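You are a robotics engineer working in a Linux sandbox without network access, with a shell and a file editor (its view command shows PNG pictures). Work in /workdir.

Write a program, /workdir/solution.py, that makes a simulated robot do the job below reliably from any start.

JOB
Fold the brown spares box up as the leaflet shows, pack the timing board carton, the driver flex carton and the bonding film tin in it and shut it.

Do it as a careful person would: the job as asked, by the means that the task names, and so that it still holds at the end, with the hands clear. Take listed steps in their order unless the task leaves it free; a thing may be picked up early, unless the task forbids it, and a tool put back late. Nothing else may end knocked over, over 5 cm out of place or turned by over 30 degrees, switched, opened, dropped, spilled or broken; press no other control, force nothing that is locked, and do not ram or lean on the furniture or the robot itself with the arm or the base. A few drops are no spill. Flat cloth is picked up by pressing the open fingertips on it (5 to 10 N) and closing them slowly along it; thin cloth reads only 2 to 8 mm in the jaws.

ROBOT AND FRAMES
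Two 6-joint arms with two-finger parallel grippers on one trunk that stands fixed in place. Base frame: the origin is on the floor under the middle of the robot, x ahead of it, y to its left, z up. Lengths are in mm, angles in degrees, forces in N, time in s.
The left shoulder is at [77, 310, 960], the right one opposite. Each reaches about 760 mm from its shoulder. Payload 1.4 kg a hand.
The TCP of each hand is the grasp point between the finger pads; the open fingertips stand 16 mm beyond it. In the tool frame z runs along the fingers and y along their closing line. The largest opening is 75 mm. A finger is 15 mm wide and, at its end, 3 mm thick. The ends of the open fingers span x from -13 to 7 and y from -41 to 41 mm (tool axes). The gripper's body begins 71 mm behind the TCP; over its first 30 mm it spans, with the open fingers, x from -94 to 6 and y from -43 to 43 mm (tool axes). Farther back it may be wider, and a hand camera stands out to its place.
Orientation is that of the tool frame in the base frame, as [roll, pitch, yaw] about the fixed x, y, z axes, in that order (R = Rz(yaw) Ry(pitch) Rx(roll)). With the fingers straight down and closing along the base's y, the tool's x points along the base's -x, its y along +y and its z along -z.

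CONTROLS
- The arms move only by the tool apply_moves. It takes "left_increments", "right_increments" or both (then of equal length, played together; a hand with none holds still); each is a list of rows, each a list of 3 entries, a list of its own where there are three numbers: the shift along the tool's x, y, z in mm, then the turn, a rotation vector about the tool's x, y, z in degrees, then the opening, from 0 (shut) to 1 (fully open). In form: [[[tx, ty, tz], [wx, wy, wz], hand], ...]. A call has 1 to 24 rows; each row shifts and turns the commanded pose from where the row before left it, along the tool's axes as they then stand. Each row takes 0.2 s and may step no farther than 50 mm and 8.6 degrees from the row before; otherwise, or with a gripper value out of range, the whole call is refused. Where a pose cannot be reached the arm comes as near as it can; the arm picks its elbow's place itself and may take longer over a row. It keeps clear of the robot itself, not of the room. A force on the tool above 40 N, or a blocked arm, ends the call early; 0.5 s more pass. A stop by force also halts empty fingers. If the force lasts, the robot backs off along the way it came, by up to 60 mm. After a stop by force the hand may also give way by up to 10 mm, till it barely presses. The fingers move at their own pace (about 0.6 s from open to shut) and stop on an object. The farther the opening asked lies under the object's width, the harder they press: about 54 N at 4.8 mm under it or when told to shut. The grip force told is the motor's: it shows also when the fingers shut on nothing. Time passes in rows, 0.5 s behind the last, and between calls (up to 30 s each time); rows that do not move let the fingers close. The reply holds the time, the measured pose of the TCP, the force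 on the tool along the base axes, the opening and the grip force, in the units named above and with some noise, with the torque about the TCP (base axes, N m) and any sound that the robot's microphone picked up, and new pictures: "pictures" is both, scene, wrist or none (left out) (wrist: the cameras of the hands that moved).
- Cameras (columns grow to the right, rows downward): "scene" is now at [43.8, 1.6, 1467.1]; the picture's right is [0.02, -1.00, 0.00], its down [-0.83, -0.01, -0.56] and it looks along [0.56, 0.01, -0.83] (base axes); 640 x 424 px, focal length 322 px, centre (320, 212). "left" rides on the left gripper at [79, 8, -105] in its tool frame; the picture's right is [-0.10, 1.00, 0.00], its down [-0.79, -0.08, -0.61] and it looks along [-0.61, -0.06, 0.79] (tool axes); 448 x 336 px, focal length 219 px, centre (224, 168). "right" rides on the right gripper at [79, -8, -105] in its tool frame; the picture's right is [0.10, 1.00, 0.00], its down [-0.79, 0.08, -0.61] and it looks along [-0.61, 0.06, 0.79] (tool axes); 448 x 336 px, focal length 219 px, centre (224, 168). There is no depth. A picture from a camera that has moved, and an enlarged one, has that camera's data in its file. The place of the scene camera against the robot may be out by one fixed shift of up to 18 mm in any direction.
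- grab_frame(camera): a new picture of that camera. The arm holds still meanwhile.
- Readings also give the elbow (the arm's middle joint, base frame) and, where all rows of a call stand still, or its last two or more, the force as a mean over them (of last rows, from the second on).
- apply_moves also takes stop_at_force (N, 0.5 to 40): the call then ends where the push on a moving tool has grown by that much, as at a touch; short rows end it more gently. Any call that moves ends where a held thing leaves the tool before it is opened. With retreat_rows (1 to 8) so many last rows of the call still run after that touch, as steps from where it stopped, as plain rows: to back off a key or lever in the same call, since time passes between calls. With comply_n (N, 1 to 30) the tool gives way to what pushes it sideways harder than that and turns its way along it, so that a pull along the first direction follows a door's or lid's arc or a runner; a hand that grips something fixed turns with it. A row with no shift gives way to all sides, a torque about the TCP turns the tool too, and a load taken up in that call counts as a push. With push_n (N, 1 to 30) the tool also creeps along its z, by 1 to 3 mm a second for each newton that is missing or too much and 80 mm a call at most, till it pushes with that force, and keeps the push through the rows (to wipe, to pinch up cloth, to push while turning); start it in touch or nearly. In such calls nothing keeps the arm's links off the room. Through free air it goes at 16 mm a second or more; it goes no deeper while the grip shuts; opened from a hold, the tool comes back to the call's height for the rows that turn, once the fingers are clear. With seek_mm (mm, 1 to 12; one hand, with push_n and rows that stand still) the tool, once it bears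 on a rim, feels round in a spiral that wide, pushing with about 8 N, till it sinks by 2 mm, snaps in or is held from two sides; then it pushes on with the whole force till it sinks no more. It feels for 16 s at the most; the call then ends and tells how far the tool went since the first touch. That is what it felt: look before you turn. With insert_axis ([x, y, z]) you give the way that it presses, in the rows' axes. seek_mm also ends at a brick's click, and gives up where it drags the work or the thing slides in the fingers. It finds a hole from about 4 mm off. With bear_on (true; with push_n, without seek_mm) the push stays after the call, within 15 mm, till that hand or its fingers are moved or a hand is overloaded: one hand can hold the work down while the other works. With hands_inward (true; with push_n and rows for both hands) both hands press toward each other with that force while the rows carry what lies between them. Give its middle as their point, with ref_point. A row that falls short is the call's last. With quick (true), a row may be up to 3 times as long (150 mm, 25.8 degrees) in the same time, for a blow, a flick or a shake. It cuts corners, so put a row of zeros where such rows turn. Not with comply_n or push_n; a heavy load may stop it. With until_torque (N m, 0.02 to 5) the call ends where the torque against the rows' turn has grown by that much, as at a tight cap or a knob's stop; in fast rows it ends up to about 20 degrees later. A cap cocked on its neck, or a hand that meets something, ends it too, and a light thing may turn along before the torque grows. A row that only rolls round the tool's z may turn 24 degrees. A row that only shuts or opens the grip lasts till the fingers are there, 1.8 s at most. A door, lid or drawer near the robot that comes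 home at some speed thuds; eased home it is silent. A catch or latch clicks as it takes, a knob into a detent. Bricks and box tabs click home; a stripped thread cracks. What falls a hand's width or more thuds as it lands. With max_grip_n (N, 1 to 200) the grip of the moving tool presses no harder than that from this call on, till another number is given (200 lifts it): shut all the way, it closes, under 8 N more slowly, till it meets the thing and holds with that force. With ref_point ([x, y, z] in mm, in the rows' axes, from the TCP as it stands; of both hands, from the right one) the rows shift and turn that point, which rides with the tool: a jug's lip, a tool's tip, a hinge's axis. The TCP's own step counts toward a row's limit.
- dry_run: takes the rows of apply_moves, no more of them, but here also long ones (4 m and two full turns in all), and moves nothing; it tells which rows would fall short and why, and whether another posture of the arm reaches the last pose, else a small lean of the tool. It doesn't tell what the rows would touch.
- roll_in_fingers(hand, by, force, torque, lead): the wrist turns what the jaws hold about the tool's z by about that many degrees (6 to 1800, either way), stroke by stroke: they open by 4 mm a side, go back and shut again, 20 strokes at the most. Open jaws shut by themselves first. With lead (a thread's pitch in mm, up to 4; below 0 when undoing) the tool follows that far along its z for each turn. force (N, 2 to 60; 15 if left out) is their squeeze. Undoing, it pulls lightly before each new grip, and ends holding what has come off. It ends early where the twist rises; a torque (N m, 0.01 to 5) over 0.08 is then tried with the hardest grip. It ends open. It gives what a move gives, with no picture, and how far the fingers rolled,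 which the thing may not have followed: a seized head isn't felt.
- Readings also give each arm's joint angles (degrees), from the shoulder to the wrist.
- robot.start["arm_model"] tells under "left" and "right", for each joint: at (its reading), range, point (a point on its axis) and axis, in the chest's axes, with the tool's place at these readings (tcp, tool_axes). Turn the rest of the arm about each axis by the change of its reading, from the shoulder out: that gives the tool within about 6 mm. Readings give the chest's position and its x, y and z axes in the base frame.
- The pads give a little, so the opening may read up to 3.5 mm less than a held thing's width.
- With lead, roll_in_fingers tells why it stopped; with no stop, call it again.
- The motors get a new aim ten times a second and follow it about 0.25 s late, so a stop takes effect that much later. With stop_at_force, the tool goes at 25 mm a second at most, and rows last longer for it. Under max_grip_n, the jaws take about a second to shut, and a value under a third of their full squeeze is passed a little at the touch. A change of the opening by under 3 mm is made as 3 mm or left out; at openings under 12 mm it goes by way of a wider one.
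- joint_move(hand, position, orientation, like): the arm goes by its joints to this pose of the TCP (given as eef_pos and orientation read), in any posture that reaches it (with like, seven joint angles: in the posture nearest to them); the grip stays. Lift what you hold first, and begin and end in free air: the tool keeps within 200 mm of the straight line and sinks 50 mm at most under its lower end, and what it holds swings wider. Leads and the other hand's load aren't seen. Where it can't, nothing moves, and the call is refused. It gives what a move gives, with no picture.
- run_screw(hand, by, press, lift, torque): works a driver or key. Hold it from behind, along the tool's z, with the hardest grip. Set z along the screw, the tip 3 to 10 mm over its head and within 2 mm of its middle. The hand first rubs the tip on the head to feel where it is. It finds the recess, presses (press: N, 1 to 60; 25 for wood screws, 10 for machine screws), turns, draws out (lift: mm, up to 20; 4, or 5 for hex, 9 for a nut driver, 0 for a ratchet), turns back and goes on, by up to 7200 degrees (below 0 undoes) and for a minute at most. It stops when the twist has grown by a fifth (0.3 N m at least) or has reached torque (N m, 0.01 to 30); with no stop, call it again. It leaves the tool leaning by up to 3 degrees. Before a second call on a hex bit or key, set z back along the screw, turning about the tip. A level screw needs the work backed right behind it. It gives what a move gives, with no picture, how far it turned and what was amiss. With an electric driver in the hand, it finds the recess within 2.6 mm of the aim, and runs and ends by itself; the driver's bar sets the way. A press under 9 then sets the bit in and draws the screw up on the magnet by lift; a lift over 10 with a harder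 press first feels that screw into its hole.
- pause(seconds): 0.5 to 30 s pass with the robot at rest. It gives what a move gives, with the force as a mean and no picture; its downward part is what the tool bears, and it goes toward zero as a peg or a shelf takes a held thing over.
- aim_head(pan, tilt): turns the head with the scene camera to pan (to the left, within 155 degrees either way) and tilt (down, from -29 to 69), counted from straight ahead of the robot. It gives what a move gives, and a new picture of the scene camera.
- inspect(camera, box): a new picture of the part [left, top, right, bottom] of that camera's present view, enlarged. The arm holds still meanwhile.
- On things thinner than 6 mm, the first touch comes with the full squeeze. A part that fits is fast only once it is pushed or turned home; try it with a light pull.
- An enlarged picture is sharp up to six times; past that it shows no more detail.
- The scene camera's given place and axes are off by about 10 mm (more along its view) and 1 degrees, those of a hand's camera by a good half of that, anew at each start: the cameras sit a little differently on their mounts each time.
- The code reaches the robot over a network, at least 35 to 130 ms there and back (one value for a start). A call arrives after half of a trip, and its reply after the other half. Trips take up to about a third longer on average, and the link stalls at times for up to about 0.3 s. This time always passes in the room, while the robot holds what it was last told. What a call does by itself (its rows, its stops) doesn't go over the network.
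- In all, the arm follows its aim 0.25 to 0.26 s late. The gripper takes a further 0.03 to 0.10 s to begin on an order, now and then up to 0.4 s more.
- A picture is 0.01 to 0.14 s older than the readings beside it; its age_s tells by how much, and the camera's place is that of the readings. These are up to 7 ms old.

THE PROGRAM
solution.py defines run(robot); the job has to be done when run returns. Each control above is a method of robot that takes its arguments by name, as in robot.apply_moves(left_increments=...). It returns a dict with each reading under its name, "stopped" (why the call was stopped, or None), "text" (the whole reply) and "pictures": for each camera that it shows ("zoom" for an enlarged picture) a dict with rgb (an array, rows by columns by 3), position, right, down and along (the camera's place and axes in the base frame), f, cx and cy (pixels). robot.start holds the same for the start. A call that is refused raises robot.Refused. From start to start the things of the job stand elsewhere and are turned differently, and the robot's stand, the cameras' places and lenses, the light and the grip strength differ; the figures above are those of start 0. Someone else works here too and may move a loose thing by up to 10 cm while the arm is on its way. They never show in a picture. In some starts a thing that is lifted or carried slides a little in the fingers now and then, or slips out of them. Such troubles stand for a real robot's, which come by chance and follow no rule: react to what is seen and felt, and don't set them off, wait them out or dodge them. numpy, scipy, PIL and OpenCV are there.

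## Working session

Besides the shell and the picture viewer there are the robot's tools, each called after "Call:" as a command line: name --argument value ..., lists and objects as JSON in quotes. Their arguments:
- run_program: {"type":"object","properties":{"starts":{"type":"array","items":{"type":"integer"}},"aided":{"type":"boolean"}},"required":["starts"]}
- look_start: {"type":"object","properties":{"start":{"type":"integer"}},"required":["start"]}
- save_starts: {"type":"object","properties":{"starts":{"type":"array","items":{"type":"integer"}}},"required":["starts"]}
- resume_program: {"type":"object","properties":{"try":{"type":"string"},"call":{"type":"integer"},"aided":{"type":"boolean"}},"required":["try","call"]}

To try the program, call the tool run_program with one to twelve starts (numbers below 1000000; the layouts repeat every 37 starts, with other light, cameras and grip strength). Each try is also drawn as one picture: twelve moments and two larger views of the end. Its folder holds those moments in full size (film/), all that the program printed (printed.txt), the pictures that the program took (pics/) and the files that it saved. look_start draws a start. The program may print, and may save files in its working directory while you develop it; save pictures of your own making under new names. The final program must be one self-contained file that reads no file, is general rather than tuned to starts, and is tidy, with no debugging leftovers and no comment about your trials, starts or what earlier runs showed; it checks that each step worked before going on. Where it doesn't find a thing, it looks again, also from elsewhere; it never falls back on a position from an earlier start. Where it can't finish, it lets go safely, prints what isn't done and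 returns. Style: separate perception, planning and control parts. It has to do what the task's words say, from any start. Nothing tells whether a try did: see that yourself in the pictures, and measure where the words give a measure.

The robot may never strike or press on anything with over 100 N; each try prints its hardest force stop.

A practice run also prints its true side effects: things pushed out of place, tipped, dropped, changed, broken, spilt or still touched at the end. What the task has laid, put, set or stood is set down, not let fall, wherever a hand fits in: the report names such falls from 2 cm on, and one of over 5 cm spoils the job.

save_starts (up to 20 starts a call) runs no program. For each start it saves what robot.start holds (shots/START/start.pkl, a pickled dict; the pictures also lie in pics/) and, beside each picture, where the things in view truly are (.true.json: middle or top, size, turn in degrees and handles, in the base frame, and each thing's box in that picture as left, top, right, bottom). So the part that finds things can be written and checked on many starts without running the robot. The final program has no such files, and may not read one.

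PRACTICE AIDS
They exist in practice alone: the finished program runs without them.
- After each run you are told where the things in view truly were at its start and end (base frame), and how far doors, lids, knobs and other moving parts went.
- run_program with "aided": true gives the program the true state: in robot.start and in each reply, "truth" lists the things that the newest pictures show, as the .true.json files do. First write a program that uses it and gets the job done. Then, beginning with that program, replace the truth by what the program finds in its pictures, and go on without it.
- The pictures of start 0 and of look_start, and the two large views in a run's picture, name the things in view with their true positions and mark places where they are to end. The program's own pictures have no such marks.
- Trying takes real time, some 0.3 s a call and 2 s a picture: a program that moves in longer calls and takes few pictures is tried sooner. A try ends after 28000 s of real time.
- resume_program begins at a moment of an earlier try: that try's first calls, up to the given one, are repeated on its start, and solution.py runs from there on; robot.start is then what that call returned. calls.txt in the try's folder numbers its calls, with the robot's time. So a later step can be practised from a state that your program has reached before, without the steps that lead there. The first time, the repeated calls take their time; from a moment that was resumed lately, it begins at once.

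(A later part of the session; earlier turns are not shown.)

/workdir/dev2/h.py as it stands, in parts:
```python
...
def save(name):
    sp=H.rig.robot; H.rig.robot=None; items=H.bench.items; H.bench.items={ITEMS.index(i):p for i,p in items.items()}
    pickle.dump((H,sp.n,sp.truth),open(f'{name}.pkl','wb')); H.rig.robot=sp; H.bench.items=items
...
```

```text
truly, at the start (base frame, mm): brown spares box middle [457.0, 12.0, 741.0], turned 97.0 degrees; timing board carton middle [408.0, 246.0, 749.0], turned -86.0 degrees; brown spares box inside top [456.0, 12.0, 743.0], turned 97.0 degrees; driver flex carton middle [313.0, -265.0, 749.0], turned -67.0 degrees; bonding film tin middle [462.0, -260.0, 749.0], turned -99.0 degrees; brown spares box right lid wing middle [266.0, 88.0, 741.0], turned to 0.0 degrees (shut 90.0, open 0.0); brown spares box right back ear middle [354.0, 109.0, 741.0], turned to 0.0 degrees (shut 90.0, open 0.0); brown spares box left lid wing middle [290.0, -108.0, 741.0], turned to 0.0 degrees (shut 90.0, open 0.0); brown spares box left back ear middle [380.0, -107.0, 741.0], turned to 0.0 degrees (shut 90.0, open 0.0); brown spares box lid middle [280.0, -10.0, 741.0], turned to 0.0 degrees (shut 90.0, open 0.0); brown spares box back wall middle [366.0, 1.0, 741.0], turned to -0.0 degrees (shut 90.0, open 0.0); brown spares box right side middle [444.0, 120.0, 741.0], turned to 0.0 degrees (shut 90.0, open 0.0); brown spares box lid flap middle [199.0, -20.0, 741.0], turned to 0.0 degrees (shut 90.0, open 0.0); brown spares box left side middle [471.0, -96.0, 741.0], turned to 0.0 degrees (shut 90.0, open 0.0); brown spares box right front ear middle [538.0, 132.0, 741.0], turned to -0.0 degrees (shut 90.0, open 0.0); brown spares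 box front wall middle [548.0, 23.0, 741.0], turned to -0.0 degrees (shut 90.0, open 0.0)
truly, at the end (base frame, mm): brown spares box middle [411.0, -56.0, 741.0], turned -3.0 degrees; timing board carton middle [373.0, -47.0, 752.0], turned -92.0 degrees; brown spares box inside top [411.0, -54.0, 743.0], turned -3.0 degrees; brown spares box wall top middle [407.0, -122.0, 787.0], turned to 88.2 degrees (shut 90.0, open 0.0); brown spares box front wall middle [407.0, -125.0, 764.0], turned to 89.4 degrees (shut 90.0, open 0.0); brown spares box inner wall middle [407.0, -119.0, 765.0], turned to 92.3 degrees (shut 90.0, open 0.0); brown spares box lid flap middle [408.0, -114.0, 762.0], turned to 82.3 degrees (shut 90.0, open 0.0); brown spares box left side middle [324.0, -51.0, 764.0], turned to 89.9 degrees (shut 90.0, open 0.0); brown spares box left lid wing middle [329.0, -47.0, 766.0], turned to 90.3 degrees (shut 90.0, open 0.0)
truly, parts that move: brown spares box right lid wing turns from 90 (shut) to 0 (open) degrees: 0 at the start, -0.1 to 156.4 on the way, 90 at the end; brown spares box right back ear turns from 90 (shut) to 0 (open) degrees: 0 at the start, -30.1 to 154.2 on the way, 89.4 at the end; brown spares box left lid wing turns from 90 (shut) to 0 (open) degrees: 0 at the start, 0 to 154.2 on the way, 90.3 at the end; brown spares box left back ear turns from 90 (shut) to 0 (open) degrees: 0 at the start, -34.6 to 141.3 on the way, 89.4 at the end; brown spares box lid turns from 90 (shut) to 0 (open) degrees: 0 at the start, -5.6 to 95.6 on the way, 95.5 at the end; brown spares box back wall turns from 90 (shut) to 0 (open) degrees: -0 at the start, -4.5 to 90.6 on the way, 87.4 at the end; brown spares box right side turns from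 90 (shut) to 0 (open) degrees: 0 at the start, 0 to 148.9 on the way, 89.7 at the end; brown spares box lid flap turns from 90 (shut) to 0 (open) degrees: 0 at the start, -17.6 to 107.8 on the way, 82.3 at the end
The box is folded, packed and shut.

start 232: the program ran to its end; ended at 973 s after 561 calls; force stops 0; side effects: none; picture: runs/096_start232/film.png
truly, at the start (base frame, mm): brown spares box middle [398.0, 56.0, 741.0], turned -127.0 degrees; timing board carton middle [432.0, 298.0, 749.0], turned -89.0 degrees; brown spares box inside top [400.0, 55.0, 743.0], turned -127.0 degrees; driver flex carton middle [383.0, -197.0, 749.0], turned -88.0 degrees; bonding film tin middle [513.0, -214.0, 749.0], turned -84.0 degrees; brown spares box inner wall middle [284.0, 142.0, 741.0], turned to 0.0 degrees (shut 90.0, open 0.0); brown spares box wall top middle [304.0, 127.0, 741.0], turned to -0.0 degrees (shut 90.0, open 0.0); brown spares box front wall middle [325.0, 111.0, 741.0], turned to -0.0 degrees (shut 90.0, open 0.0); brown spares box left front ear middle [389.0, 200.0, 741.0], turned to -0.0 degrees (shut 90.0, open 0.0); brown spares box right front ear middle [258.0, 25.0, 741.0], turned to -0.0 degrees (shut 90.0, open 0.0); brown spares box left side middle [464.0, 143.0, 741.0], turned to 0.0 degrees (shut 90.0, open 0.0); brown spares box right side middle [333.0, -31.0, 741.0], turned to 0.0 degrees (shut 90.0, open 0.0); brown spares box back wall middle [472.0, 1.0, 741.0], turned to -0.0 degrees (shut 90.0, open 0.0); brown spares box left back ear middle [537.0, 88.0, 741.0], turned to 0.0 degrees (shut 90.0, open 0.0); brown spares box right back ear middle [406.0, -86.0, 741.0], turned to 0.0 degrees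 (shut 90.0, open 0.0); brown spares box lid middle [541.0, -51.0, 741.0], turned to 0.0 degrees (shut 90.0, open 0.0)
truly, at the end (base frame, mm): brown spares box middle [409.0, -69.0, 741.0], turned 1.0 degrees; timing board carton middle [369.0, -60.0, 752.0], turned -89.0 degrees; brown spares box inside top [409.0, -68.0, 743.0], turned 1.0 degrees; brown spares box wall top middle [410.0, -135.0, 787.0], turned to 89.4 degrees (shut 90.0, open 0.0); brown spares box front wall middle [410.0, -139.0, 764.0], turned to 89.4 degrees (shut 90.0, open 0.0); brown spares box inner wall middle [410.0, -132.0, 764.0], turned to 91.1 degrees (shut 90.0, open 0.0); brown spares box lid flap middle [410.0, -127.0, 765.0], turned to 83.9 degrees (shut 90.0, open 0.0); brown spares box left side middle [323.0, -70.0, 764.0], turned to 90.1 degrees (shut 90.0, open 0.0); brown spares box left lid wing middle [327.0, -66.0, 768.0], turned to 89.6 degrees (shut 90.0, open 0.0)
truly, parts that move: brown spares box inner wall turns from 90 (shut) to 0 (open) degrees: 0 at the start, 0 to 111.5 on the way, 91.1 at the end; brown spares box wall top turns from 90 (shut) to 0 (open) degrees: -0 at the start, -0 to 89.8 on the way, 89.4 at the end; brown spares box front wall turns from 90 (shut) to 0 (open) degrees: -0 at the start, -0 to 90.6 on the way, 89.4 at the end; brown spares box left front ear turns from 90 (shut) to 0 (open) degrees: -0 at the start, -46.4 to 159.3 on the way, 89.6 at the end; brown spares box right front ear turns from 90 (shut) to 0 (open) degrees: -0 at the start, -37.4 to 156.8 on the way, 89.6 at the end; brown spares box left side turns from 90 (shut) to 0 (open) degrees: 0 at the start, 0 to 152.8 on the way, 90.1 at the end; brown spares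 box right side turns from 90 (shut) to 0 (open) degrees: 0 at the start, 0 to 150.5 on the way, 89.4 at the end; brown spares box back wall turns from 90 (shut) to 0 (open) degrees: -0 at the start, -3.6 to 90.6 on the way, 87.3 at the end
While trying to pack the timing board carton: the timing board carton has been moved.
The box is folded, packed and shut.

start 235: the program ran to its end; ended at 945 s after 523 calls; force stops 0; side effects: none; picture: runs/096_start235/film.png
truly, at the start (base frame, mm): brown spares box middle [482.0, 83.0, 741.0], turned -76.0 degrees; timing board carton middle [498.0, 300.0, 749.0], turned -91.0 degrees; brown spares box inside top [484.0, 83.0, 743.0], turned -76.0 degrees; driver flex carton middle [442.0, -223.0, 749.0], turned -98.0 degrees; bonding film tin middle [543.0, -210.0, 749.0], turned -90.0 degrees; brown spares box left front ear middle [365.0, 167.0, 741.0], turned to -0.0 degrees (shut 90.0, open 0.0); brown spares box wall top middle [368.0, 55.0, 741.0], turned to -0.0 degrees (shut 90.0, open 0.0); brown spares box front wall middle [393.0, 61.0, 741.0], turned to -0.0 degrees (shut 90.0, open 0.0); brown spares box left side middle [456.0, 189.0, 741.0], turned to 0.0 degrees (shut 90.0, open 0.0); brown spares box inner wall middle [343.0, 49.0, 741.0], turned to 0.0 degrees (shut 90.0, open 0.0); brown spares box left back ear middle [545.0, 210.0, 741.0], turned to 0.0 degrees (shut 90.0, open 0.0); brown spares box right front ear middle [416.0, -45.0, 741.0], turned to -0.0 degrees (shut 90.0, open 0.0); brown spares box back wall middle [571.0, 104.0, 741.0], turned to -0.0 degrees (shut 90.0, open 0.0); brown spares box right side middle [508.0, -23.0, 741.0], turned to 0.0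 degrees (shut 90.0, open 0.0); brown spares box left lid wing middle [635.0, 221.0, 741.0], turned to 0.0 degrees (shut 90.0, open 0.0); brown spares box right back ear middle [596.0, -2.0, 741.0], turned to 0.0 degrees (shut 90.0, open 0.0)
truly, at the end (base frame, mm): brown spares box middle [412.0, -68.0, 741.0], turned -1.0 degrees; timing board carton middle [371.0, -59.0, 752.0], turned -91.0 degrees; brown spares box inside top [412.0, -66.0, 743.0], turned -1.0 degrees; brown spares box wall top middle [411.0, -134.0, 786.0], turned to 93.6 degrees (shut 90.0, open 0.0); brown spares box front wall middle [411.0, -137.0, 764.0], turned to 89.4 degrees (shut 90.0, open 0.0); brown spares box inner wall middle [411.0, -131.0, 764.0], turned to 87.0 degrees (shut 90.0, open 0.0); brown spares box lid flap middle [411.0, -126.0, 762.0], turned to 82.5 degrees (shut 90.0, open 0.0); brown spares box left side middle [326.0, -67.0, 764.0], turned to 90.4 degrees (shut 90.0, open 0.0); brown spares box left lid wing middle [330.0, -62.0, 767.0], turned to 89.6 degrees (shut 90.0, open 0.0)
truly, parts that move: brown spares box left front ear turns from 90 (shut) to 0 (open) degrees: -0 at the start, -43.9 to 156.9 on the way, 89.6 at the end; brown spares box wall top turns from 90 (shut) to 0 (open) degrees: -0 at the start, -0 to 93.6 on the way, 93.6 at the end; brown spares box front wall turns from 90 (shut) to 0 (open) degrees: -0 at the start, -0.1 to 90.7 on the way, 89.4 at the end; brown spares box left side turns from 90 (shut) to 0 (open) degrees: 0 at the start, 0 to 152.2 on the way, 90.4 at the end; brown spares box inner wall turns from 90 (shut) to 0 (open) degrees: 0 at the start, 0 to 112.6 on the way, 87 at the end; brown spares box left back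 ear turns from 90 (shut) to 0 (open) degrees: 0 at the start, -44.4 to 145.6 on the way, 89.4 at the end; brown spares box right front ear turns from 90 (shut) to 0 (open) degrees: -0 at the start, -31.7 to 159.5 on the way, 89.6 at the end; brown spares box back wall turns from 90 (shut) to 0 (open) degrees: -0 at the start, -2.8 to 90.6 on the way, 87.4 at the end
The box is folded, packed and shut.

start 236: the program ran to its end; ended at 886 s after 508 calls; force stops 0; side effects: none; picture: runs/096_start236/film.png
truly, at the start (base frame, mm): brown spares box middle [464.0, 73.0, 741.0], turned -88.0 degrees; timing board carton middle [464.0, 425.0, 749.0], turned -92.0 degrees; brown spares box inside top [466.0, 73.0, 743.0], turned -88.0 degrees; driver flex carton middle [352.0, -114.0, 749.0], turned -96.0 degrees; bonding film tin middle [493.0, -120.0, 749.0], turned -85.0 degrees; brown spares box right front ear middle [374.0, -40.0, 741.0], turned to -0.0 degrees (shut 90.0, open 0.0); brown spares box left front ear middle [366.0, 178.0, 741.0], turned to -0.0 degrees (shut 90.0, open 0.0); brown spares box left side middle [460.0, 182.0, 741.0], turned to 0.0 degrees (shut 90.0, open 0.0); brown spares box right side middle [468.0, -36.0, 741.0], turned to 0.0 degrees (shut 90.0, open 0.0); brown spares box inner wall middle [321.0, 67.0, 741.0], turned to 0.0 degrees (shut 90.0, open 0.0); brown spares box wall top middle [347.0, 68.0, 741.0], turned to -0.0 degrees (shut 90.0, open 0.0); brown spares box front wall middle [372.0, 69.0, 741.0], turned to -0.0 degrees (shut 90.0, open 0.0); brown spares box left back ear middle [551.0, 185.0, 741.0], turned to 0.0 degrees (shut 90.0, open 0.0); brown spares box right back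 ear middle [559.0, -33.0, 741.0], turned to 0.0 degrees (shut 90.0, open 0.0); brown spares box back wall middle [556.0, 76.0, 741.0], turned to -0.0 degrees (shut 90.0, open 0.0); brown spares box left lid wing middle [641.0, 178.0, 741.0], turned to 0.0 degrees (shut 90.0, open 0.0)
truly, at the end (base frame, mm): brown spares box middle [426.0, -66.0, 741.0], turned -1.0 degrees; timing board carton middle [385.0, -59.0, 752.0], turned -91.0 degrees; brown spares box inside top [426.0, -65.0, 743.0], turned -1.0 degrees; brown spares box wall top middle [426.0, -132.0, 787.0], turned to 89.4 degrees (shut 90.0, open 0.0); brown spares box front wall middle [426.0, -136.0, 764.0], turned to 89.4 degrees (shut 90.0, open 0.0); brown spares box inner wall middle [426.0, -129.0, 764.0], turned to 91.2 degrees (shut 90.0, open 0.0); brown spares box lid flap middle [426.0, -124.0, 768.0], turned to 85.1 degrees (shut 90.0, open 0.0); brown spares box left side middle [340.0, -65.0, 764.0], turned to 89.2 degrees (shut 90.0, open 0.0); brown spares box left lid wing middle [344.0, -61.0, 770.0], turned to 89.8 degrees (shut 90.0, open 0.0); brown spares box lid middle [427.0, -59.0, 786.0], turned to 92.9 degrees (shut 90.0, open 0.0)
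truly, parts that move: brown spares box right front ear turns from 90 (shut) to 0 (open) degrees: -0 at the start, -31.2 to 160 on the way, 89.6 at the end; brown spares box left front ear turns from 90 (shut) to 0 (open) degrees: -0 at the start, -27.8 to 159.8 on the way, 89.6 at the end; brown spares box left side turns from 90 (shut) to 0 (open) degrees: 0 at the start, 0 to 148.3 on the way, 89.2 at the end; brown spares box right side turns from 90 (shut) to 0 (open) degrees: 0 at the start, 0 to 149.1 on the way, 89.2 at the end; brown spares box inner wall turns from 90 (shut) to 0 (open) degrees: 0 at the start, 0 to 113.4 on the way, 91.2 at the end; brown spares box wall top turns from 90 (shut) to 0 (open) degrees: -0 at the start, -0 to 89.4 on the way, 89.4 at the end; brown spares box front wall turns from 90 (shut) to 0 (open) degrees: -0 at the start, -0.7 to 90.7 on the way, 89.4 at the end; brown spares box left back ear turns from 90 (shut) to 0 (open) degrees: 0 at the start, -28.1 to 145.8 on the way, 89.3 at the end
The box is folded, packed and shut.

start 238: the program ran to its end; ended at 903 s after 494 calls; force stops 0; side effects: none; picture: runs/096_start238/film.png
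truly, at the start (base frame, mm): brown spares box middle [416.0, 112.0, 741.0], turned -110.0 degrees; timing board carton middle [460.0, 345.0, 749.0], turned -102.0 degrees; brown spares box inside top [418.0, 112.0, 743.0], turned -110.0 degrees; driver flex carton middle [354.0, -144.0, 749.0], turned -82.0 degrees; bonding film tin middle [508.0, -139.0, 749.0], turned -98.0 degrees; brown spares box front wall middle [329.0, 143.0, 741.0], turned to -0.0 degrees (shut 90.0, open 0.0); brown spares box wall top middle [305.0, 152.0, 741.0], turned to -0.0 degrees (shut 90.0, open 0.0); brown spares box left front ear middle [364.0, 247.0, 741.0], turned to -0.0 degrees (shut 90.0, open 0.0); brown spares box inner wall middle [281.0, 160.0, 741.0], turned to 0.0 degrees (shut 90.0, open 0.0); brown spares box left side middle [452.0, 215.0, 741.0], turned to 0.0 degrees (shut 90.0, open 0.0); brown spares box right front ear middle [291.0, 41.0, 741.0], turned to -0.0 degrees (shut 90.0, open 0.0); brown spares box right side middle [379.0, 10.0, 741.0], turned to 0.0 degrees (shut 90.0, open 0.0); brown spares box back wall middle [502.0, 82.0, 741.0], turned to -0.0 degrees (shut 90.0, open 0.0); brown spares box left back ear middle [538.0, 185.0, 741.0], turned to 0.0 degrees (shut 90.0, open 0.0); brown spares box right back ear middle [465.0, -21.0, 741.0], turned to 0.0 degrees (shut 90.0, open 0.0); brown spares box lid middle [584.0, 53.0, 741.0], turned to 0.0 degrees (shut 90.0, open 0.0)
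truly, at the end (base frame, mm): brown spares box middle [423.0, -70.0, 741.0], turned 0.0 degrees; timing board carton middle [381.0, -64.0, 752.0], turned -90.0 degrees; brown spares box inside top [423.0, -68.0, 743.0], turned 0.0 degrees; brown spares box wall top middle [423.0, -136.0, 787.0], turned to 90.1 degrees (shut 90.0, open 0.0); brown spares box front wall middle [423.0, -139.0, 764.0], turned to 89.4 degrees (shut 90.0, open 0.0); brown spares box inner wall middle [423.0, -132.0, 764.0], turned to 90.5 degrees (shut 90.0, open 0.0); brown spares box lid flap middle [423.0, -128.0, 766.0], turned to 84.2 degrees (shut 90.0, open 0.0); brown spares box left side middle [336.0, -69.0, 764.0], turned to 89.4 degrees (shut 90.0, open 0.0); brown spares box left lid wing middle [341.0, -64.0, 768.0], turned to 89.5 degrees (shut 90.0, open 0.0)
truly, parts that move: brown spares box front wall turns from 90 (shut) to 0 (open) degrees: -0 at the start, -0 to 90.7 on the way, 89.4 at the end; brown spares box wall top turns from 90 (shut) to 0 (open) degrees: -0 at the start, -0 to 90.1 on the way, 90.1 at the end; brown spares box left front ear turns from 90 (shut) to 0 (open) degrees: -0 at the start, -32.9 to 160 on the way, 89.6 at the end; brown spares box inner wall turns from 90 (shut) to 0 (open) degrees: 0 at the start, 0 to 111.1 on the way, 90.5 at the end; brown spares box left side turns from 90 (shut) to 0 (open) degrees: 0 at the start, 0 to 149.5 on the way, 89.4 at the end; brown spares box right front ear turns from 90 (shut) to 0 (open) degrees: -0 at the start, -32.7 to 160.3 on the way, 89.6 at the end; brown spares box right side turns from 90 (shut) to 0 (open) degrees: 0 at the start, 0 to 149.4 on the way, 89.3 at the end; brown spares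 box back wall turns from 90 (shut) to 0 (open) degrees: -0 at the start, -3.8 to 90.6 on the way, 87.2 at the end
The box is folded, packed and shut.

start 247: the program ran to its end; ended at 973 s after 571 calls; force stops 0; side effects: none; picture: runs/096_start247/film.png
truly, at the start (base frame, mm): brown spares box middle [337.0, 116.0, 742.0], turned -144.0 degrees; timing board carton middle [338.0, 331.0, 749.0], turned -86.0 degrees; brown spares box inside top [338.0, 114.0, 743.0], turned -144.0 degrees; driver flex carton middle [261.0, -219.0, 749.0], turned -124.0 degrees; bonding film tin middle [397.0, -221.0, 749.0], turned -87.0 degrees; brown spares box left side middle [425.0, 180.0, 742.0], turned to -0.0 degrees (shut 90.0, open 0.0); brown spares box front wall middle [283.0, 190.0, 742.0], turned to -0.0 degrees (shut 90.0, open 0.0); brown spares box left front ear middle [370.0, 256.0, 742.0], turned to -0.0 degrees (shut 90.0, open 0.0); brown spares box wall top middle [268.0, 211.0, 742.0], turned to 0.0 degrees (shut 90.0, open 0.0); brown spares box inner wall middle [253.0, 232.0, 741.0], turned to 0.0 degrees (shut 90.0, open 0.0); brown spares box back wall middle [391.0, 41.0, 742.0], turned to 0.0 degrees (shut 90.0, open 0.0); brown spares box left back ear middle [479.0, 106.0, 741.0], turned to 0.0 degrees (shut 90.0, open 0.0); brown spares box right back ear middle [302.0, -22.0, 741.0], turned to 0.0 degrees (shut 90.0, open 0.0); brown spares box right side middle [248.0, 52.0, 742.0], turned to -0.0 degrees (shut 90.0, open 0.0); brown spares box right front ear middle [193.0, 128.0, 742.0], turned to -0.0 degrees (shut 90.0, open 0.0); brown spares box right lid wing middle [363.0, -89.0, 742.0], turned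 to 0.0 degrees (shut 90.0, open 0.0)
truly, at the end (base frame, mm): brown spares box middle [413.0, -63.0, 741.0], turned 0.0 degrees; timing board carton middle [372.0, -57.0, 752.0], turned -89.0 degrees; brown spares box inside top [413.0, -62.0, 743.0], turned 0.0 degrees; brown spares box wall top middle [413.0, -129.0, 786.0], turned to 92.7 degrees (shut 90.0, open 0.0); brown spares box front wall middle [413.0, -133.0, 764.0], turned to 89.4 degrees (shut 90.0, open 0.0); brown spares box inner wall middle [413.0, -126.0, 764.0], turned to 87.9 degrees (shut 90.0, open 0.0); brown spares box lid flap middle [413.0, -121.0, 763.0], turned to 82.8 degrees (shut 90.0, open 0.0); brown spares box left side middle [327.0, -63.0, 764.0], turned to 91.5 degrees (shut 90.0, open 0.0); brown spares box left lid wing middle [331.0, -58.0, 767.0], turned to 89.8 degrees (shut 90.0, open 0.0)
truly, parts that move: brown spares box left side turns from 90 (shut) to 0 (open) degrees: -0 at the start, -0 to 151.9 on the way, 91.5 at the end; brown spares box front wall turns from 90 (shut) to 0 (open) degrees: -0 at the start, -0 to 90.7 on the way, 89.4 at the end; brown spares box left front ear turns from 90 (shut) to 0 (open) degrees: -0 at the start, -42.8 to 159.4 on the way, 89.6 at the end; brown spares box wall top turns from 90 (shut) to 0 (open) degrees: 0 at the start, 0 to 92.7 on the way, 92.7 at the end; brown spares box inner wall turns from 90 (shut) to 0 (open) degrees: 0 at the start, 0 to 112 on the way, 87.9 at the end; brown spares box back wall turns from 90 (shut) to 0 (open) degrees: 0 at the start, -3.5 to 90.6 on the way, 87.3 at the end; brown spares box left back ear turns from 90 (shut) to 0 (open) degrees: 0 at the start, -43.4 to 146 on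 the way, 89.5 at the end; brown spares box right back ear turns from 90 (shut) to 0 (open) degrees: 0 at the start, -32.6 to 151.2 on the way, 90 at the end
While trying to pack the driver flex carton: the driver flex carton has met something.
The box is folded, packed and shut.

start 252: the program ran to its end; ended at 937 s after 511 calls; force stops 0; side effects: none; picture: runs/096_start252/film.png
truly, at the start (base frame, mm): brown spares box middle [389.0, 18.0, 741.0], turned -157.0 degrees; timing board carton middle [359.0, 299.0, 749.0], turned -97.0 degrees; brown spares box inside top [390.0, 16.0, 743.0], turned -157.0 degrees; driver flex carton middle [274.0, -245.0, 749.0], turned -84.0 degrees; bonding film tin middle [378.0, -275.0, 749.0], turned -90.0 degrees; brown spares box inner wall middle [333.0, 150.0, 741.0], turned to 0.0 degrees (shut 90.0, open 0.0); brown spares box wall top middle [343.0, 126.0, 741.0], turned to -0.0 degrees (shut 90.0, open 0.0); brown spares box front wall middle [353.0, 102.0, 741.0], turned to -0.0 degrees (shut 90.0, open 0.0); brown spares box right front ear middle [252.0, 62.0, 741.0], turned to -0.0 degrees (shut 90.0, open 0.0); brown spares box left front ear middle [453.0, 147.0, 741.0], turned to -0.0 degrees (shut 90.0, open 0.0); brown spares box right side middle [289.0, -25.0, 741.0], turned to 0.0 degrees (shut 90.0, open 0.0); brown spares box right back ear middle [325.0, -109.0, 741.0], turned to 0.0 degrees (shut 90.0, open 0.0); brown spares box right lid wing middle [369.0, -187.0, 741.0], turned to 0.0 degrees (shut 90.0, open 0.0); brown spares box left side middle [490.0, 61.0, 741.0], turned to 0.0 degrees (shut 90.0, open 0.0); brown spares box back wall middle [425.0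, -66.0, 741.0], turned to -0.0 degrees (shut 90.0, open 0.0); brown spares box lid middle [459.0, -146.0, 741.0], turned to 0.0 degrees (shut 90.0, open 0.0)
truly, at the end (base frame, mm): brown spares box middle [426.0, -67.0, 741.0], turned 0.0 degrees; timing board carton middle [387.0, -60.0, 752.0], turned -90.0 degrees; brown spares box wall top middle [427.0, -133.0, 787.0], turned to 90.2 degrees (shut 90.0, open 0.0); brown spares box front wall middle [427.0, -136.0, 764.0], turned to 89.4 degrees (shut 90.0, open 0.0); brown spares box inner wall middle [427.0, -130.0, 764.0], turned to 90.4 degrees (shut 90.0, open 0.0); brown spares box lid flap middle [427.0, -125.0, 768.0], turned to 85.1 degrees (shut 90.0, open 0.0); brown spares box left side middle [340.0, -67.0, 764.0], turned to 89.7 degrees (shut 90.0, open 0.0); brown spares box left lid wing middle [344.0, -63.0, 770.0], turned to 89.8 degrees (shut 90.0, open 0.0)
truly, parts that move: brown spares box inner wall turns from 90 (shut) to 0 (open) degrees: 0 at the start, 0 to 111.1 on the way, 90.4 at the end; brown spares box wall top turns from 90 (shut) to 0 (open) degrees: -0 at the start, -0 to 90.2 on the way, 90.2 at the end; brown spares box front wall turns from 90 (shut) to 0 (open) degrees: -0 at the start, -0 to 90.7 on the way, 89.4 at the end; brown spares box right front ear turns from 90 (shut) to 0 (open) degrees: -0 at the start, -32.4 to 159.4 on the way, 89.6 at the end; brown spares box left front ear turns from 90 (shut) to 0 (open) degrees: -0 at the start, -29.7 to 159.8 on the way, 89.6 at the end; brown spares box right side turns from 90 (shut) to 0 (open) degrees: 0 at the start, 0 to 149.4 on the way, 89.2 at the end; brown spares box right back ear turns from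 90 (shut) to 0 (open) degrees: 0 at the start, -33.1 to 155.6 on the way, 90.3 at the end; brown spares box right lid wing turns from 90 (shut) to 0 (open) degrees: 0 at the start, -0.1 to 155.8 on the way, 89.5 at the end
The box is folded, packed and shut.

start 253: the program ran to its end; ended at 1074 s after 583 calls; force stops 0; side effects: none; picture: runs/096_start253/film.png
truly, at the start (base frame, mm): brown spares box middle [439.0, 38.0, 741.0], turned 118.0 degrees; timing board carton middle [415.0, 245.0, 749.0], turned -86.0 degrees; brown spares box inside top [437.0, 38.0, 743.0], turned 118.0 degrees; driver flex carton middle [332.0, -244.0, 749.0], turned -101.0 degrees; bonding film tin middle [462.0, -255.0, 749.0], turned -101.0 degrees; brown spares box right side middle [387.0, 135.0, 741.0], turned to 0.0 degrees (shut 90.0, open 0.0); brown spares box left lid wing middle [326.0, -134.0, 741.0], turned to 0.0 degrees (shut 90.0, open 0.0); brown spares box left back ear middle [410.0, -101.0, 741.0], turned to 0.0 degrees (shut 90.0, open 0.0); brown spares box right back ear middle [307.0, 91.0, 741.0], turned to 0.0 degrees (shut 90.0, open 0.0); brown spares box right front ear middle [470.0, 179.0, 741.0], turned to -0.0 degrees (shut 90.0, open 0.0); brown spares box lid middle [282.0, -46.0, 741.0], turned to 0.0 degrees (shut 90.0, open 0.0); brown spares box back wall middle [358.0, -5.0, 741.0], turned to -0.0 degrees (shut 90.0, open 0.0); brown spares box left side middle [490.0, -58.0, 741.0], turned to 0.0 degrees (shut 90.0, open 0.0); brown spares box lid flap middle [209.0, -85.0, 741.0], turned to 0.0 degrees (shut 90.0, open 0.0); brown spares box front wall middle [519.0, 82.0, 741.0], turned to -0.0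 degrees (shut 90.0, open 0.0); brown spares box right lid wing middle [232.0, 40.0, 741.0], turned to 0.0 degrees (shut 90.0, open 0.0)
truly, at the end (base frame, mm): brown spares box middle [432.0, -54.0, 741.0], turned 2.0 degrees; timing board carton middle [389.0, -50.0, 752.0], turned -88.0 degrees; brown spares box wall top middle [434.0, -120.0, 787.0], turned to 88.7 degrees (shut 90.0, open 0.0); brown spares box front wall middle [434.0, -124.0, 764.0], turned to 89.4 degrees (shut 90.0, open 0.0); brown spares box inner wall middle [434.0, -117.0, 764.0], turned to 91.8 degrees (shut 90.0, open 0.0); brown spares box lid flap middle [434.0, -112.0, 768.0], turned to 85.2 degrees (shut 90.0, open 0.0); brown spares box left side middle [346.0, -57.0, 764.0], turned to 89.2 degrees (shut 90.0, open 0.0); brown spares box left lid wing middle [350.0, -52.0, 770.0], turned to 89.7 degrees (shut 90.0, open 0.0)
truly, parts that move: brown spares box right side turns from 90 (shut) to 0 (open) degrees: 0 at the start, 0 to 146.9 on the way, 89.2 at the end; brown spares box left lid wing turns from 90 (shut) to 0 (open) degrees: 0 at the start, -0.1 to 153.5 on the way, 89.7 at the end; brown spares box left back ear turns from 90 (shut) to 0 (open) degrees: 0 at the start, -32.8 to 145.6 on the way, 89.3 at the end; brown spares box right back ear turns from 90 (shut) to 0 (open) degrees: 0 at the start, -25.6 to 150.8 on the way, 89.3 at the end; brown spares box right front ear turns from 90 (shut) to 0 (open) degrees: -0 at the start, -25.1 to 160 on the way, 89.6 at the end; brown spares box lid turns from 90 (shut) to 0 (open) degrees: 0 at the start, -5.8 to 92.9 on the way, 92.8 at the end; brown spares box back wall turns from 90 (shut) to 0 (open)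 degrees: -0 at the start, -3.8 to 90.6 on the way, 87.2 at the end; brown spares box left side turns from 90 (shut) to 0 (open) degrees: 0 at the start, 0 to 149.3 on the way, 89.2 at the end
While trying to pack the bonding film tin: the bonding film tin has been moved.
The box is folded, packed and shut.

start 258: the program ran to its end; ended at 1008 s after 551 calls; force stops 0; side effects: none; picture: runs/096_start258/film.png
truly, at the start (base frame, mm): brown spares box middle [431.0, 144.0, 741.0], turned 99.0 degrees; timing board carton middle [378.0, 353.0, 749.0], turned -88.0 degrees; brown spares box inside top [430.0, 144.0, 743.0], turned 99.0 degrees; driver flex carton middle [306.0, -109.0, 749.0], turned -97.0 degrees; bonding film tin middle [436.0, -117.0, 749.0], turned -103.0 degrees; brown spares box left lid wing middle [268.0, 18.0, 741.0], turned to 0.0 degrees (shut 90.0, open 0.0); brown spares box left back ear middle [358.0, 22.0, 741.0], turned to 0.0 degrees (shut 90.0, open 0.0); brown spares box lid middle [255.0, 116.0, 741.0], turned to 0.0 degrees (shut 90.0, open 0.0); brown spares box right back ear middle [324.0, 237.0, 741.0], turned to 0.0 degrees (shut 90.0, open 0.0); brown spares box lid flap middle [174.0, 103.0, 741.0], turned to -0.0 degrees (shut 90.0, open 0.0); brown spares box back wall middle [341.0, 130.0, 741.0], turned to -0.0 degrees (shut 90.0, open 0.0); brown spares box left side middle [448.0, 36.0, 741.0], turned to 0.0 degrees (shut 90.0, open 0.0); brown spares box right lid wing middle [237.0, 213.0, 741.0], turned to 0.0 degrees (shut 90.0, open 0.0); brown spares box right side middle [414.0, 252.0, 741.0], turned to 0.0 degrees (shut 90.0, open 0.0); brown spares box right front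 ear middle [508.0, 266.0, 741.0], turned to -0.0 degrees (shut 90.0, open 0.0); brown spares box front wall middle [522.0, 158.0, 741.0], turned to -0.0 degrees (shut 90.0, open 0.0)
truly, at the end (base frame, mm): brown spares box middle [417.0, -67.0, 741.0], turned -1.0 degrees; timing board carton middle [375.0, -60.0, 752.0], turned -92.0 degrees; brown spares box wall top middle [415.0, -133.0, 787.0], turned to 90.3 degrees (shut 90.0, open 0.0); brown spares box front wall middle [415.0, -136.0, 764.0], turned to 89.4 degrees (shut 90.0, open 0.0); brown spares box inner wall middle [415.0, -129.0, 764.0], turned to 90.3 degrees (shut 90.0, open 0.0); brown spares box lid flap middle [415.0, -125.0, 768.0], turned to 85.0 degrees (shut 90.0, open 0.0); brown spares box left side middle [330.0, -64.0, 764.0], turned to 90.2 degrees (shut 90.0, open 0.0); brown spares box left lid wing middle [335.0, -60.0, 769.0], turned to 89.7 degrees (shut 90.0, open 0.0)
truly, parts that move: brown spares box left lid wing turns from 90 (shut) to 0 (open) degrees: 0 at the start, 0 to 151.3 on the way, 89.7 at the end; brown spares box left back ear turns from 90 (shut) to 0 (open) degrees: 0 at the start, -41.1 to 145.6 on the way, 89.4 at the end; brown spares box lid turns from 90 (shut) to 0 (open) degrees: 0 at the start, -5.7 to 93 on the way, 93 at the end; brown spares box right back ear turns from 90 (shut) to 0 (open) degrees: 0 at the start, -30.7 to 150.5 on the way, 89.3 at the end; brown spares box lid flap turns from 90 (shut) to 0 (open) degrees: -0 at the start, -17.2 to 107.5 on the way, 85 at the end; brown spares box back wall turns from 90 (shut) to 0 (open) degrees: -0 at the start, -3.5 to 90.6 on the way, 87.2 at the end; brown spares box left side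 turns from 90 (shut) to 0 (open) degrees: 0 at the start, -0.1 to 151.3 on the way, 90.2 at the end; brown spares box right lid wing turns from 90 (shut) to 0 (open) degrees: 0 at the start, -0.6 to 156.3 on the way, 89.5 at the end
The box is folded, packed and shut.
```

```bash
cd /workdir; cmp solution.py old/solution_096.py && echo same; wc solution.py; ls -d runs/096_start*; python3 dev2/ends.py tmp/ends.png runs/096_start*; cat dev2/ends.py
```

```text
same
  2286  13221 110686 solution.py
runs/096_start222
runs/096_start224
runs/096_start225
runs/096_start229
runs/096_start232
runs/096_start235
runs/096_start236
runs/096_start238
runs/096_start247
runs/096_start252
runs/096_start253
runs/096_start258
"""ends.py OUT runs...: the tray just before shutting and the last picture, for each try."""
import sys,glob,os
from PIL import Image,ImageDraw
out,runs=sys.argv[1],sys.argv[2:]
W,H=256,170; cols=3
M=Image.new('RGB',(2*W*cols,H*((len(runs)+cols-1)//cols)))
for k,r in enumerate(runs):
    z=sorted(glob.glob(r+'/pics/*_zoom.png'),key=lambda f:int(os.path.basename(f).split('_')[0]))
    for j,f in enumerate((z[-4],z[-1])):
        im=Image.open(f).convert('RGB').resize((W,H),Image.LANCZOS)
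        ImageDraw.Draw(im).text((3,3),r.split('start')[1],fill=(255,255,0))
        M.paste(im,((k%cols)*2*W+j*W,(k//cols)*H))
M.save(out)
```

View /workdir/tmp/ends.png

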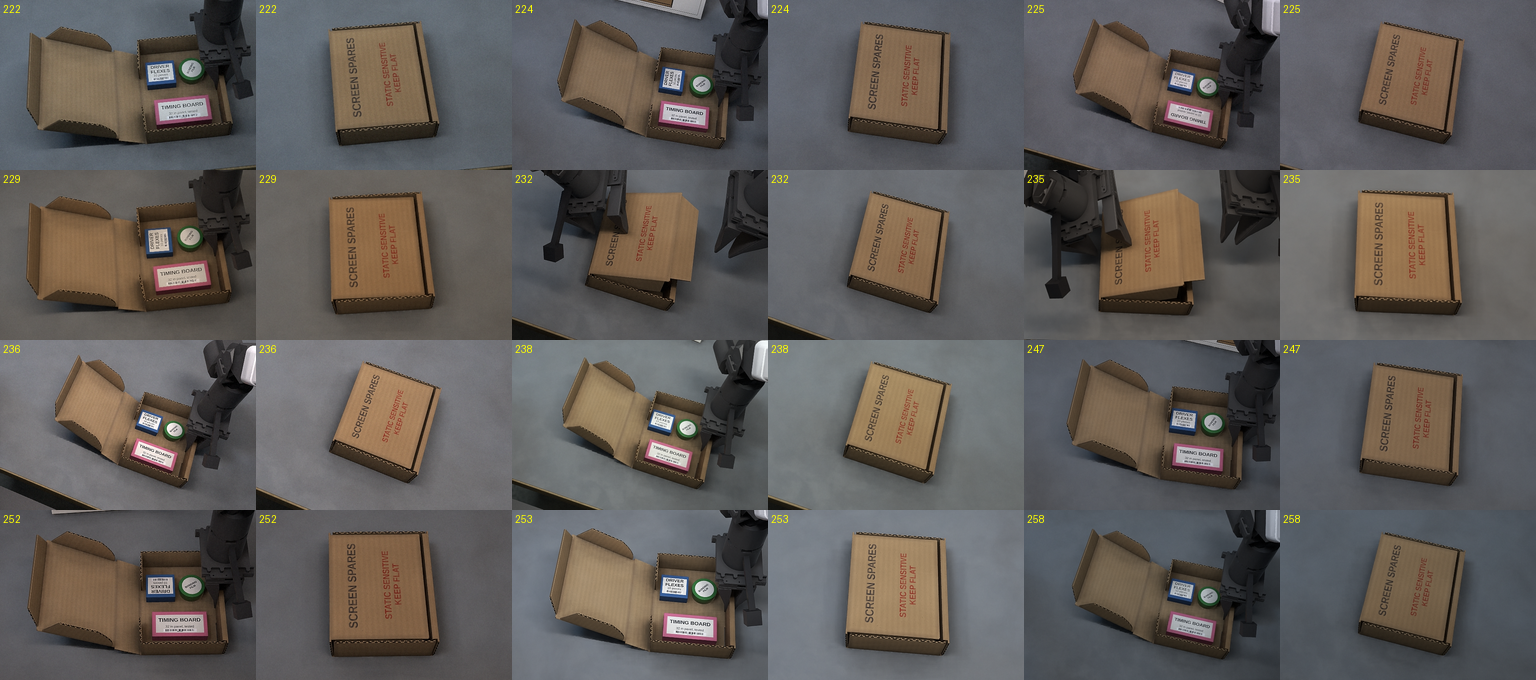

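```bash
cd /workdir; python3 - <<'E'
import glob,os
from PIL import Image,ImageDraw
W,H=300,200
M=Image.new('RGB',(W*5,H*2))
for k,r in enumerate(['runs/096_start232','runs/096_start235']):
    z=sorted(glob.glob(r+'/pics/*_zoom.png'),key=lambda f:int(os.path.basename(f).split('_')[0]))
    for j,f in enumerate(z[-7:-2]):
        im=Image.open(f).convert('RGB').resize((W,H),Image.LANCZOS)
        ImageDraw.Draw(im).text((3,3),r[-3:]+' '+os.path.basename(f),fill=(255,255,0))
        M.paste(im,(j*W,k*H))
M.save('tmp/ends_b.png')
E
for s in 232 235 225 247; do echo "== $s"; tail -n 25 runs/096_start$s/printed.txt; done; grep -nE "truth|open\(|pickle|TODO|debug|start [0-9]" solution.py | head
```

```text
== 232
While trying to pack the timing board carton: the timing board carton has been moved.
The box is folded, packed and shut.
== 235
The box is folded, packed and shut.
== 225
While trying to pack the timing board carton: a thing has slipped out of the fingers.
The box is folded, packed and shut.
== 247
While trying to pack the driver flex carton: the driver flex carton has met something.
The box is folded, packed and shut.
```

View /workdir/tmp/ends_b.png

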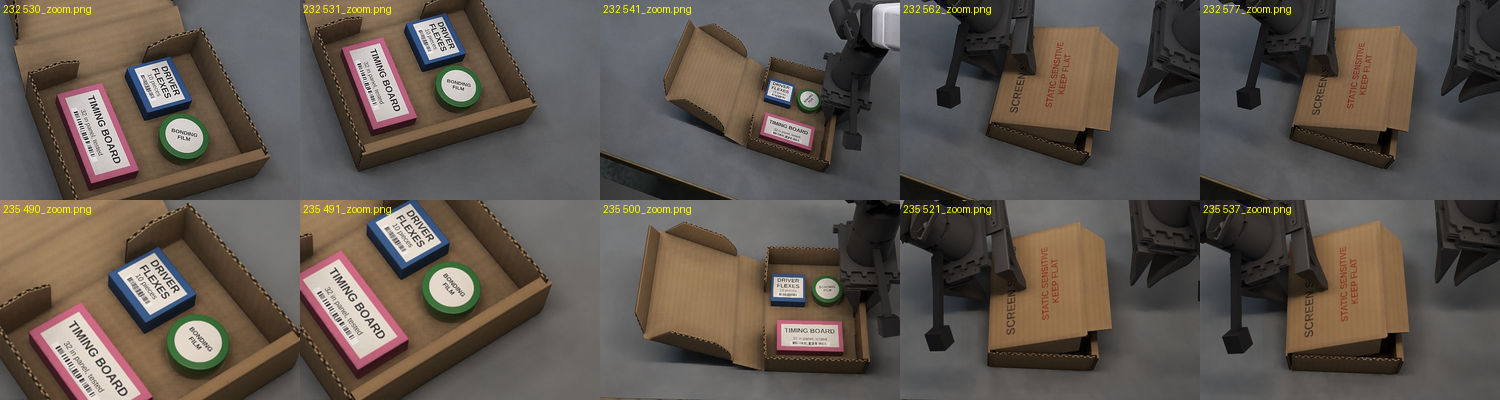

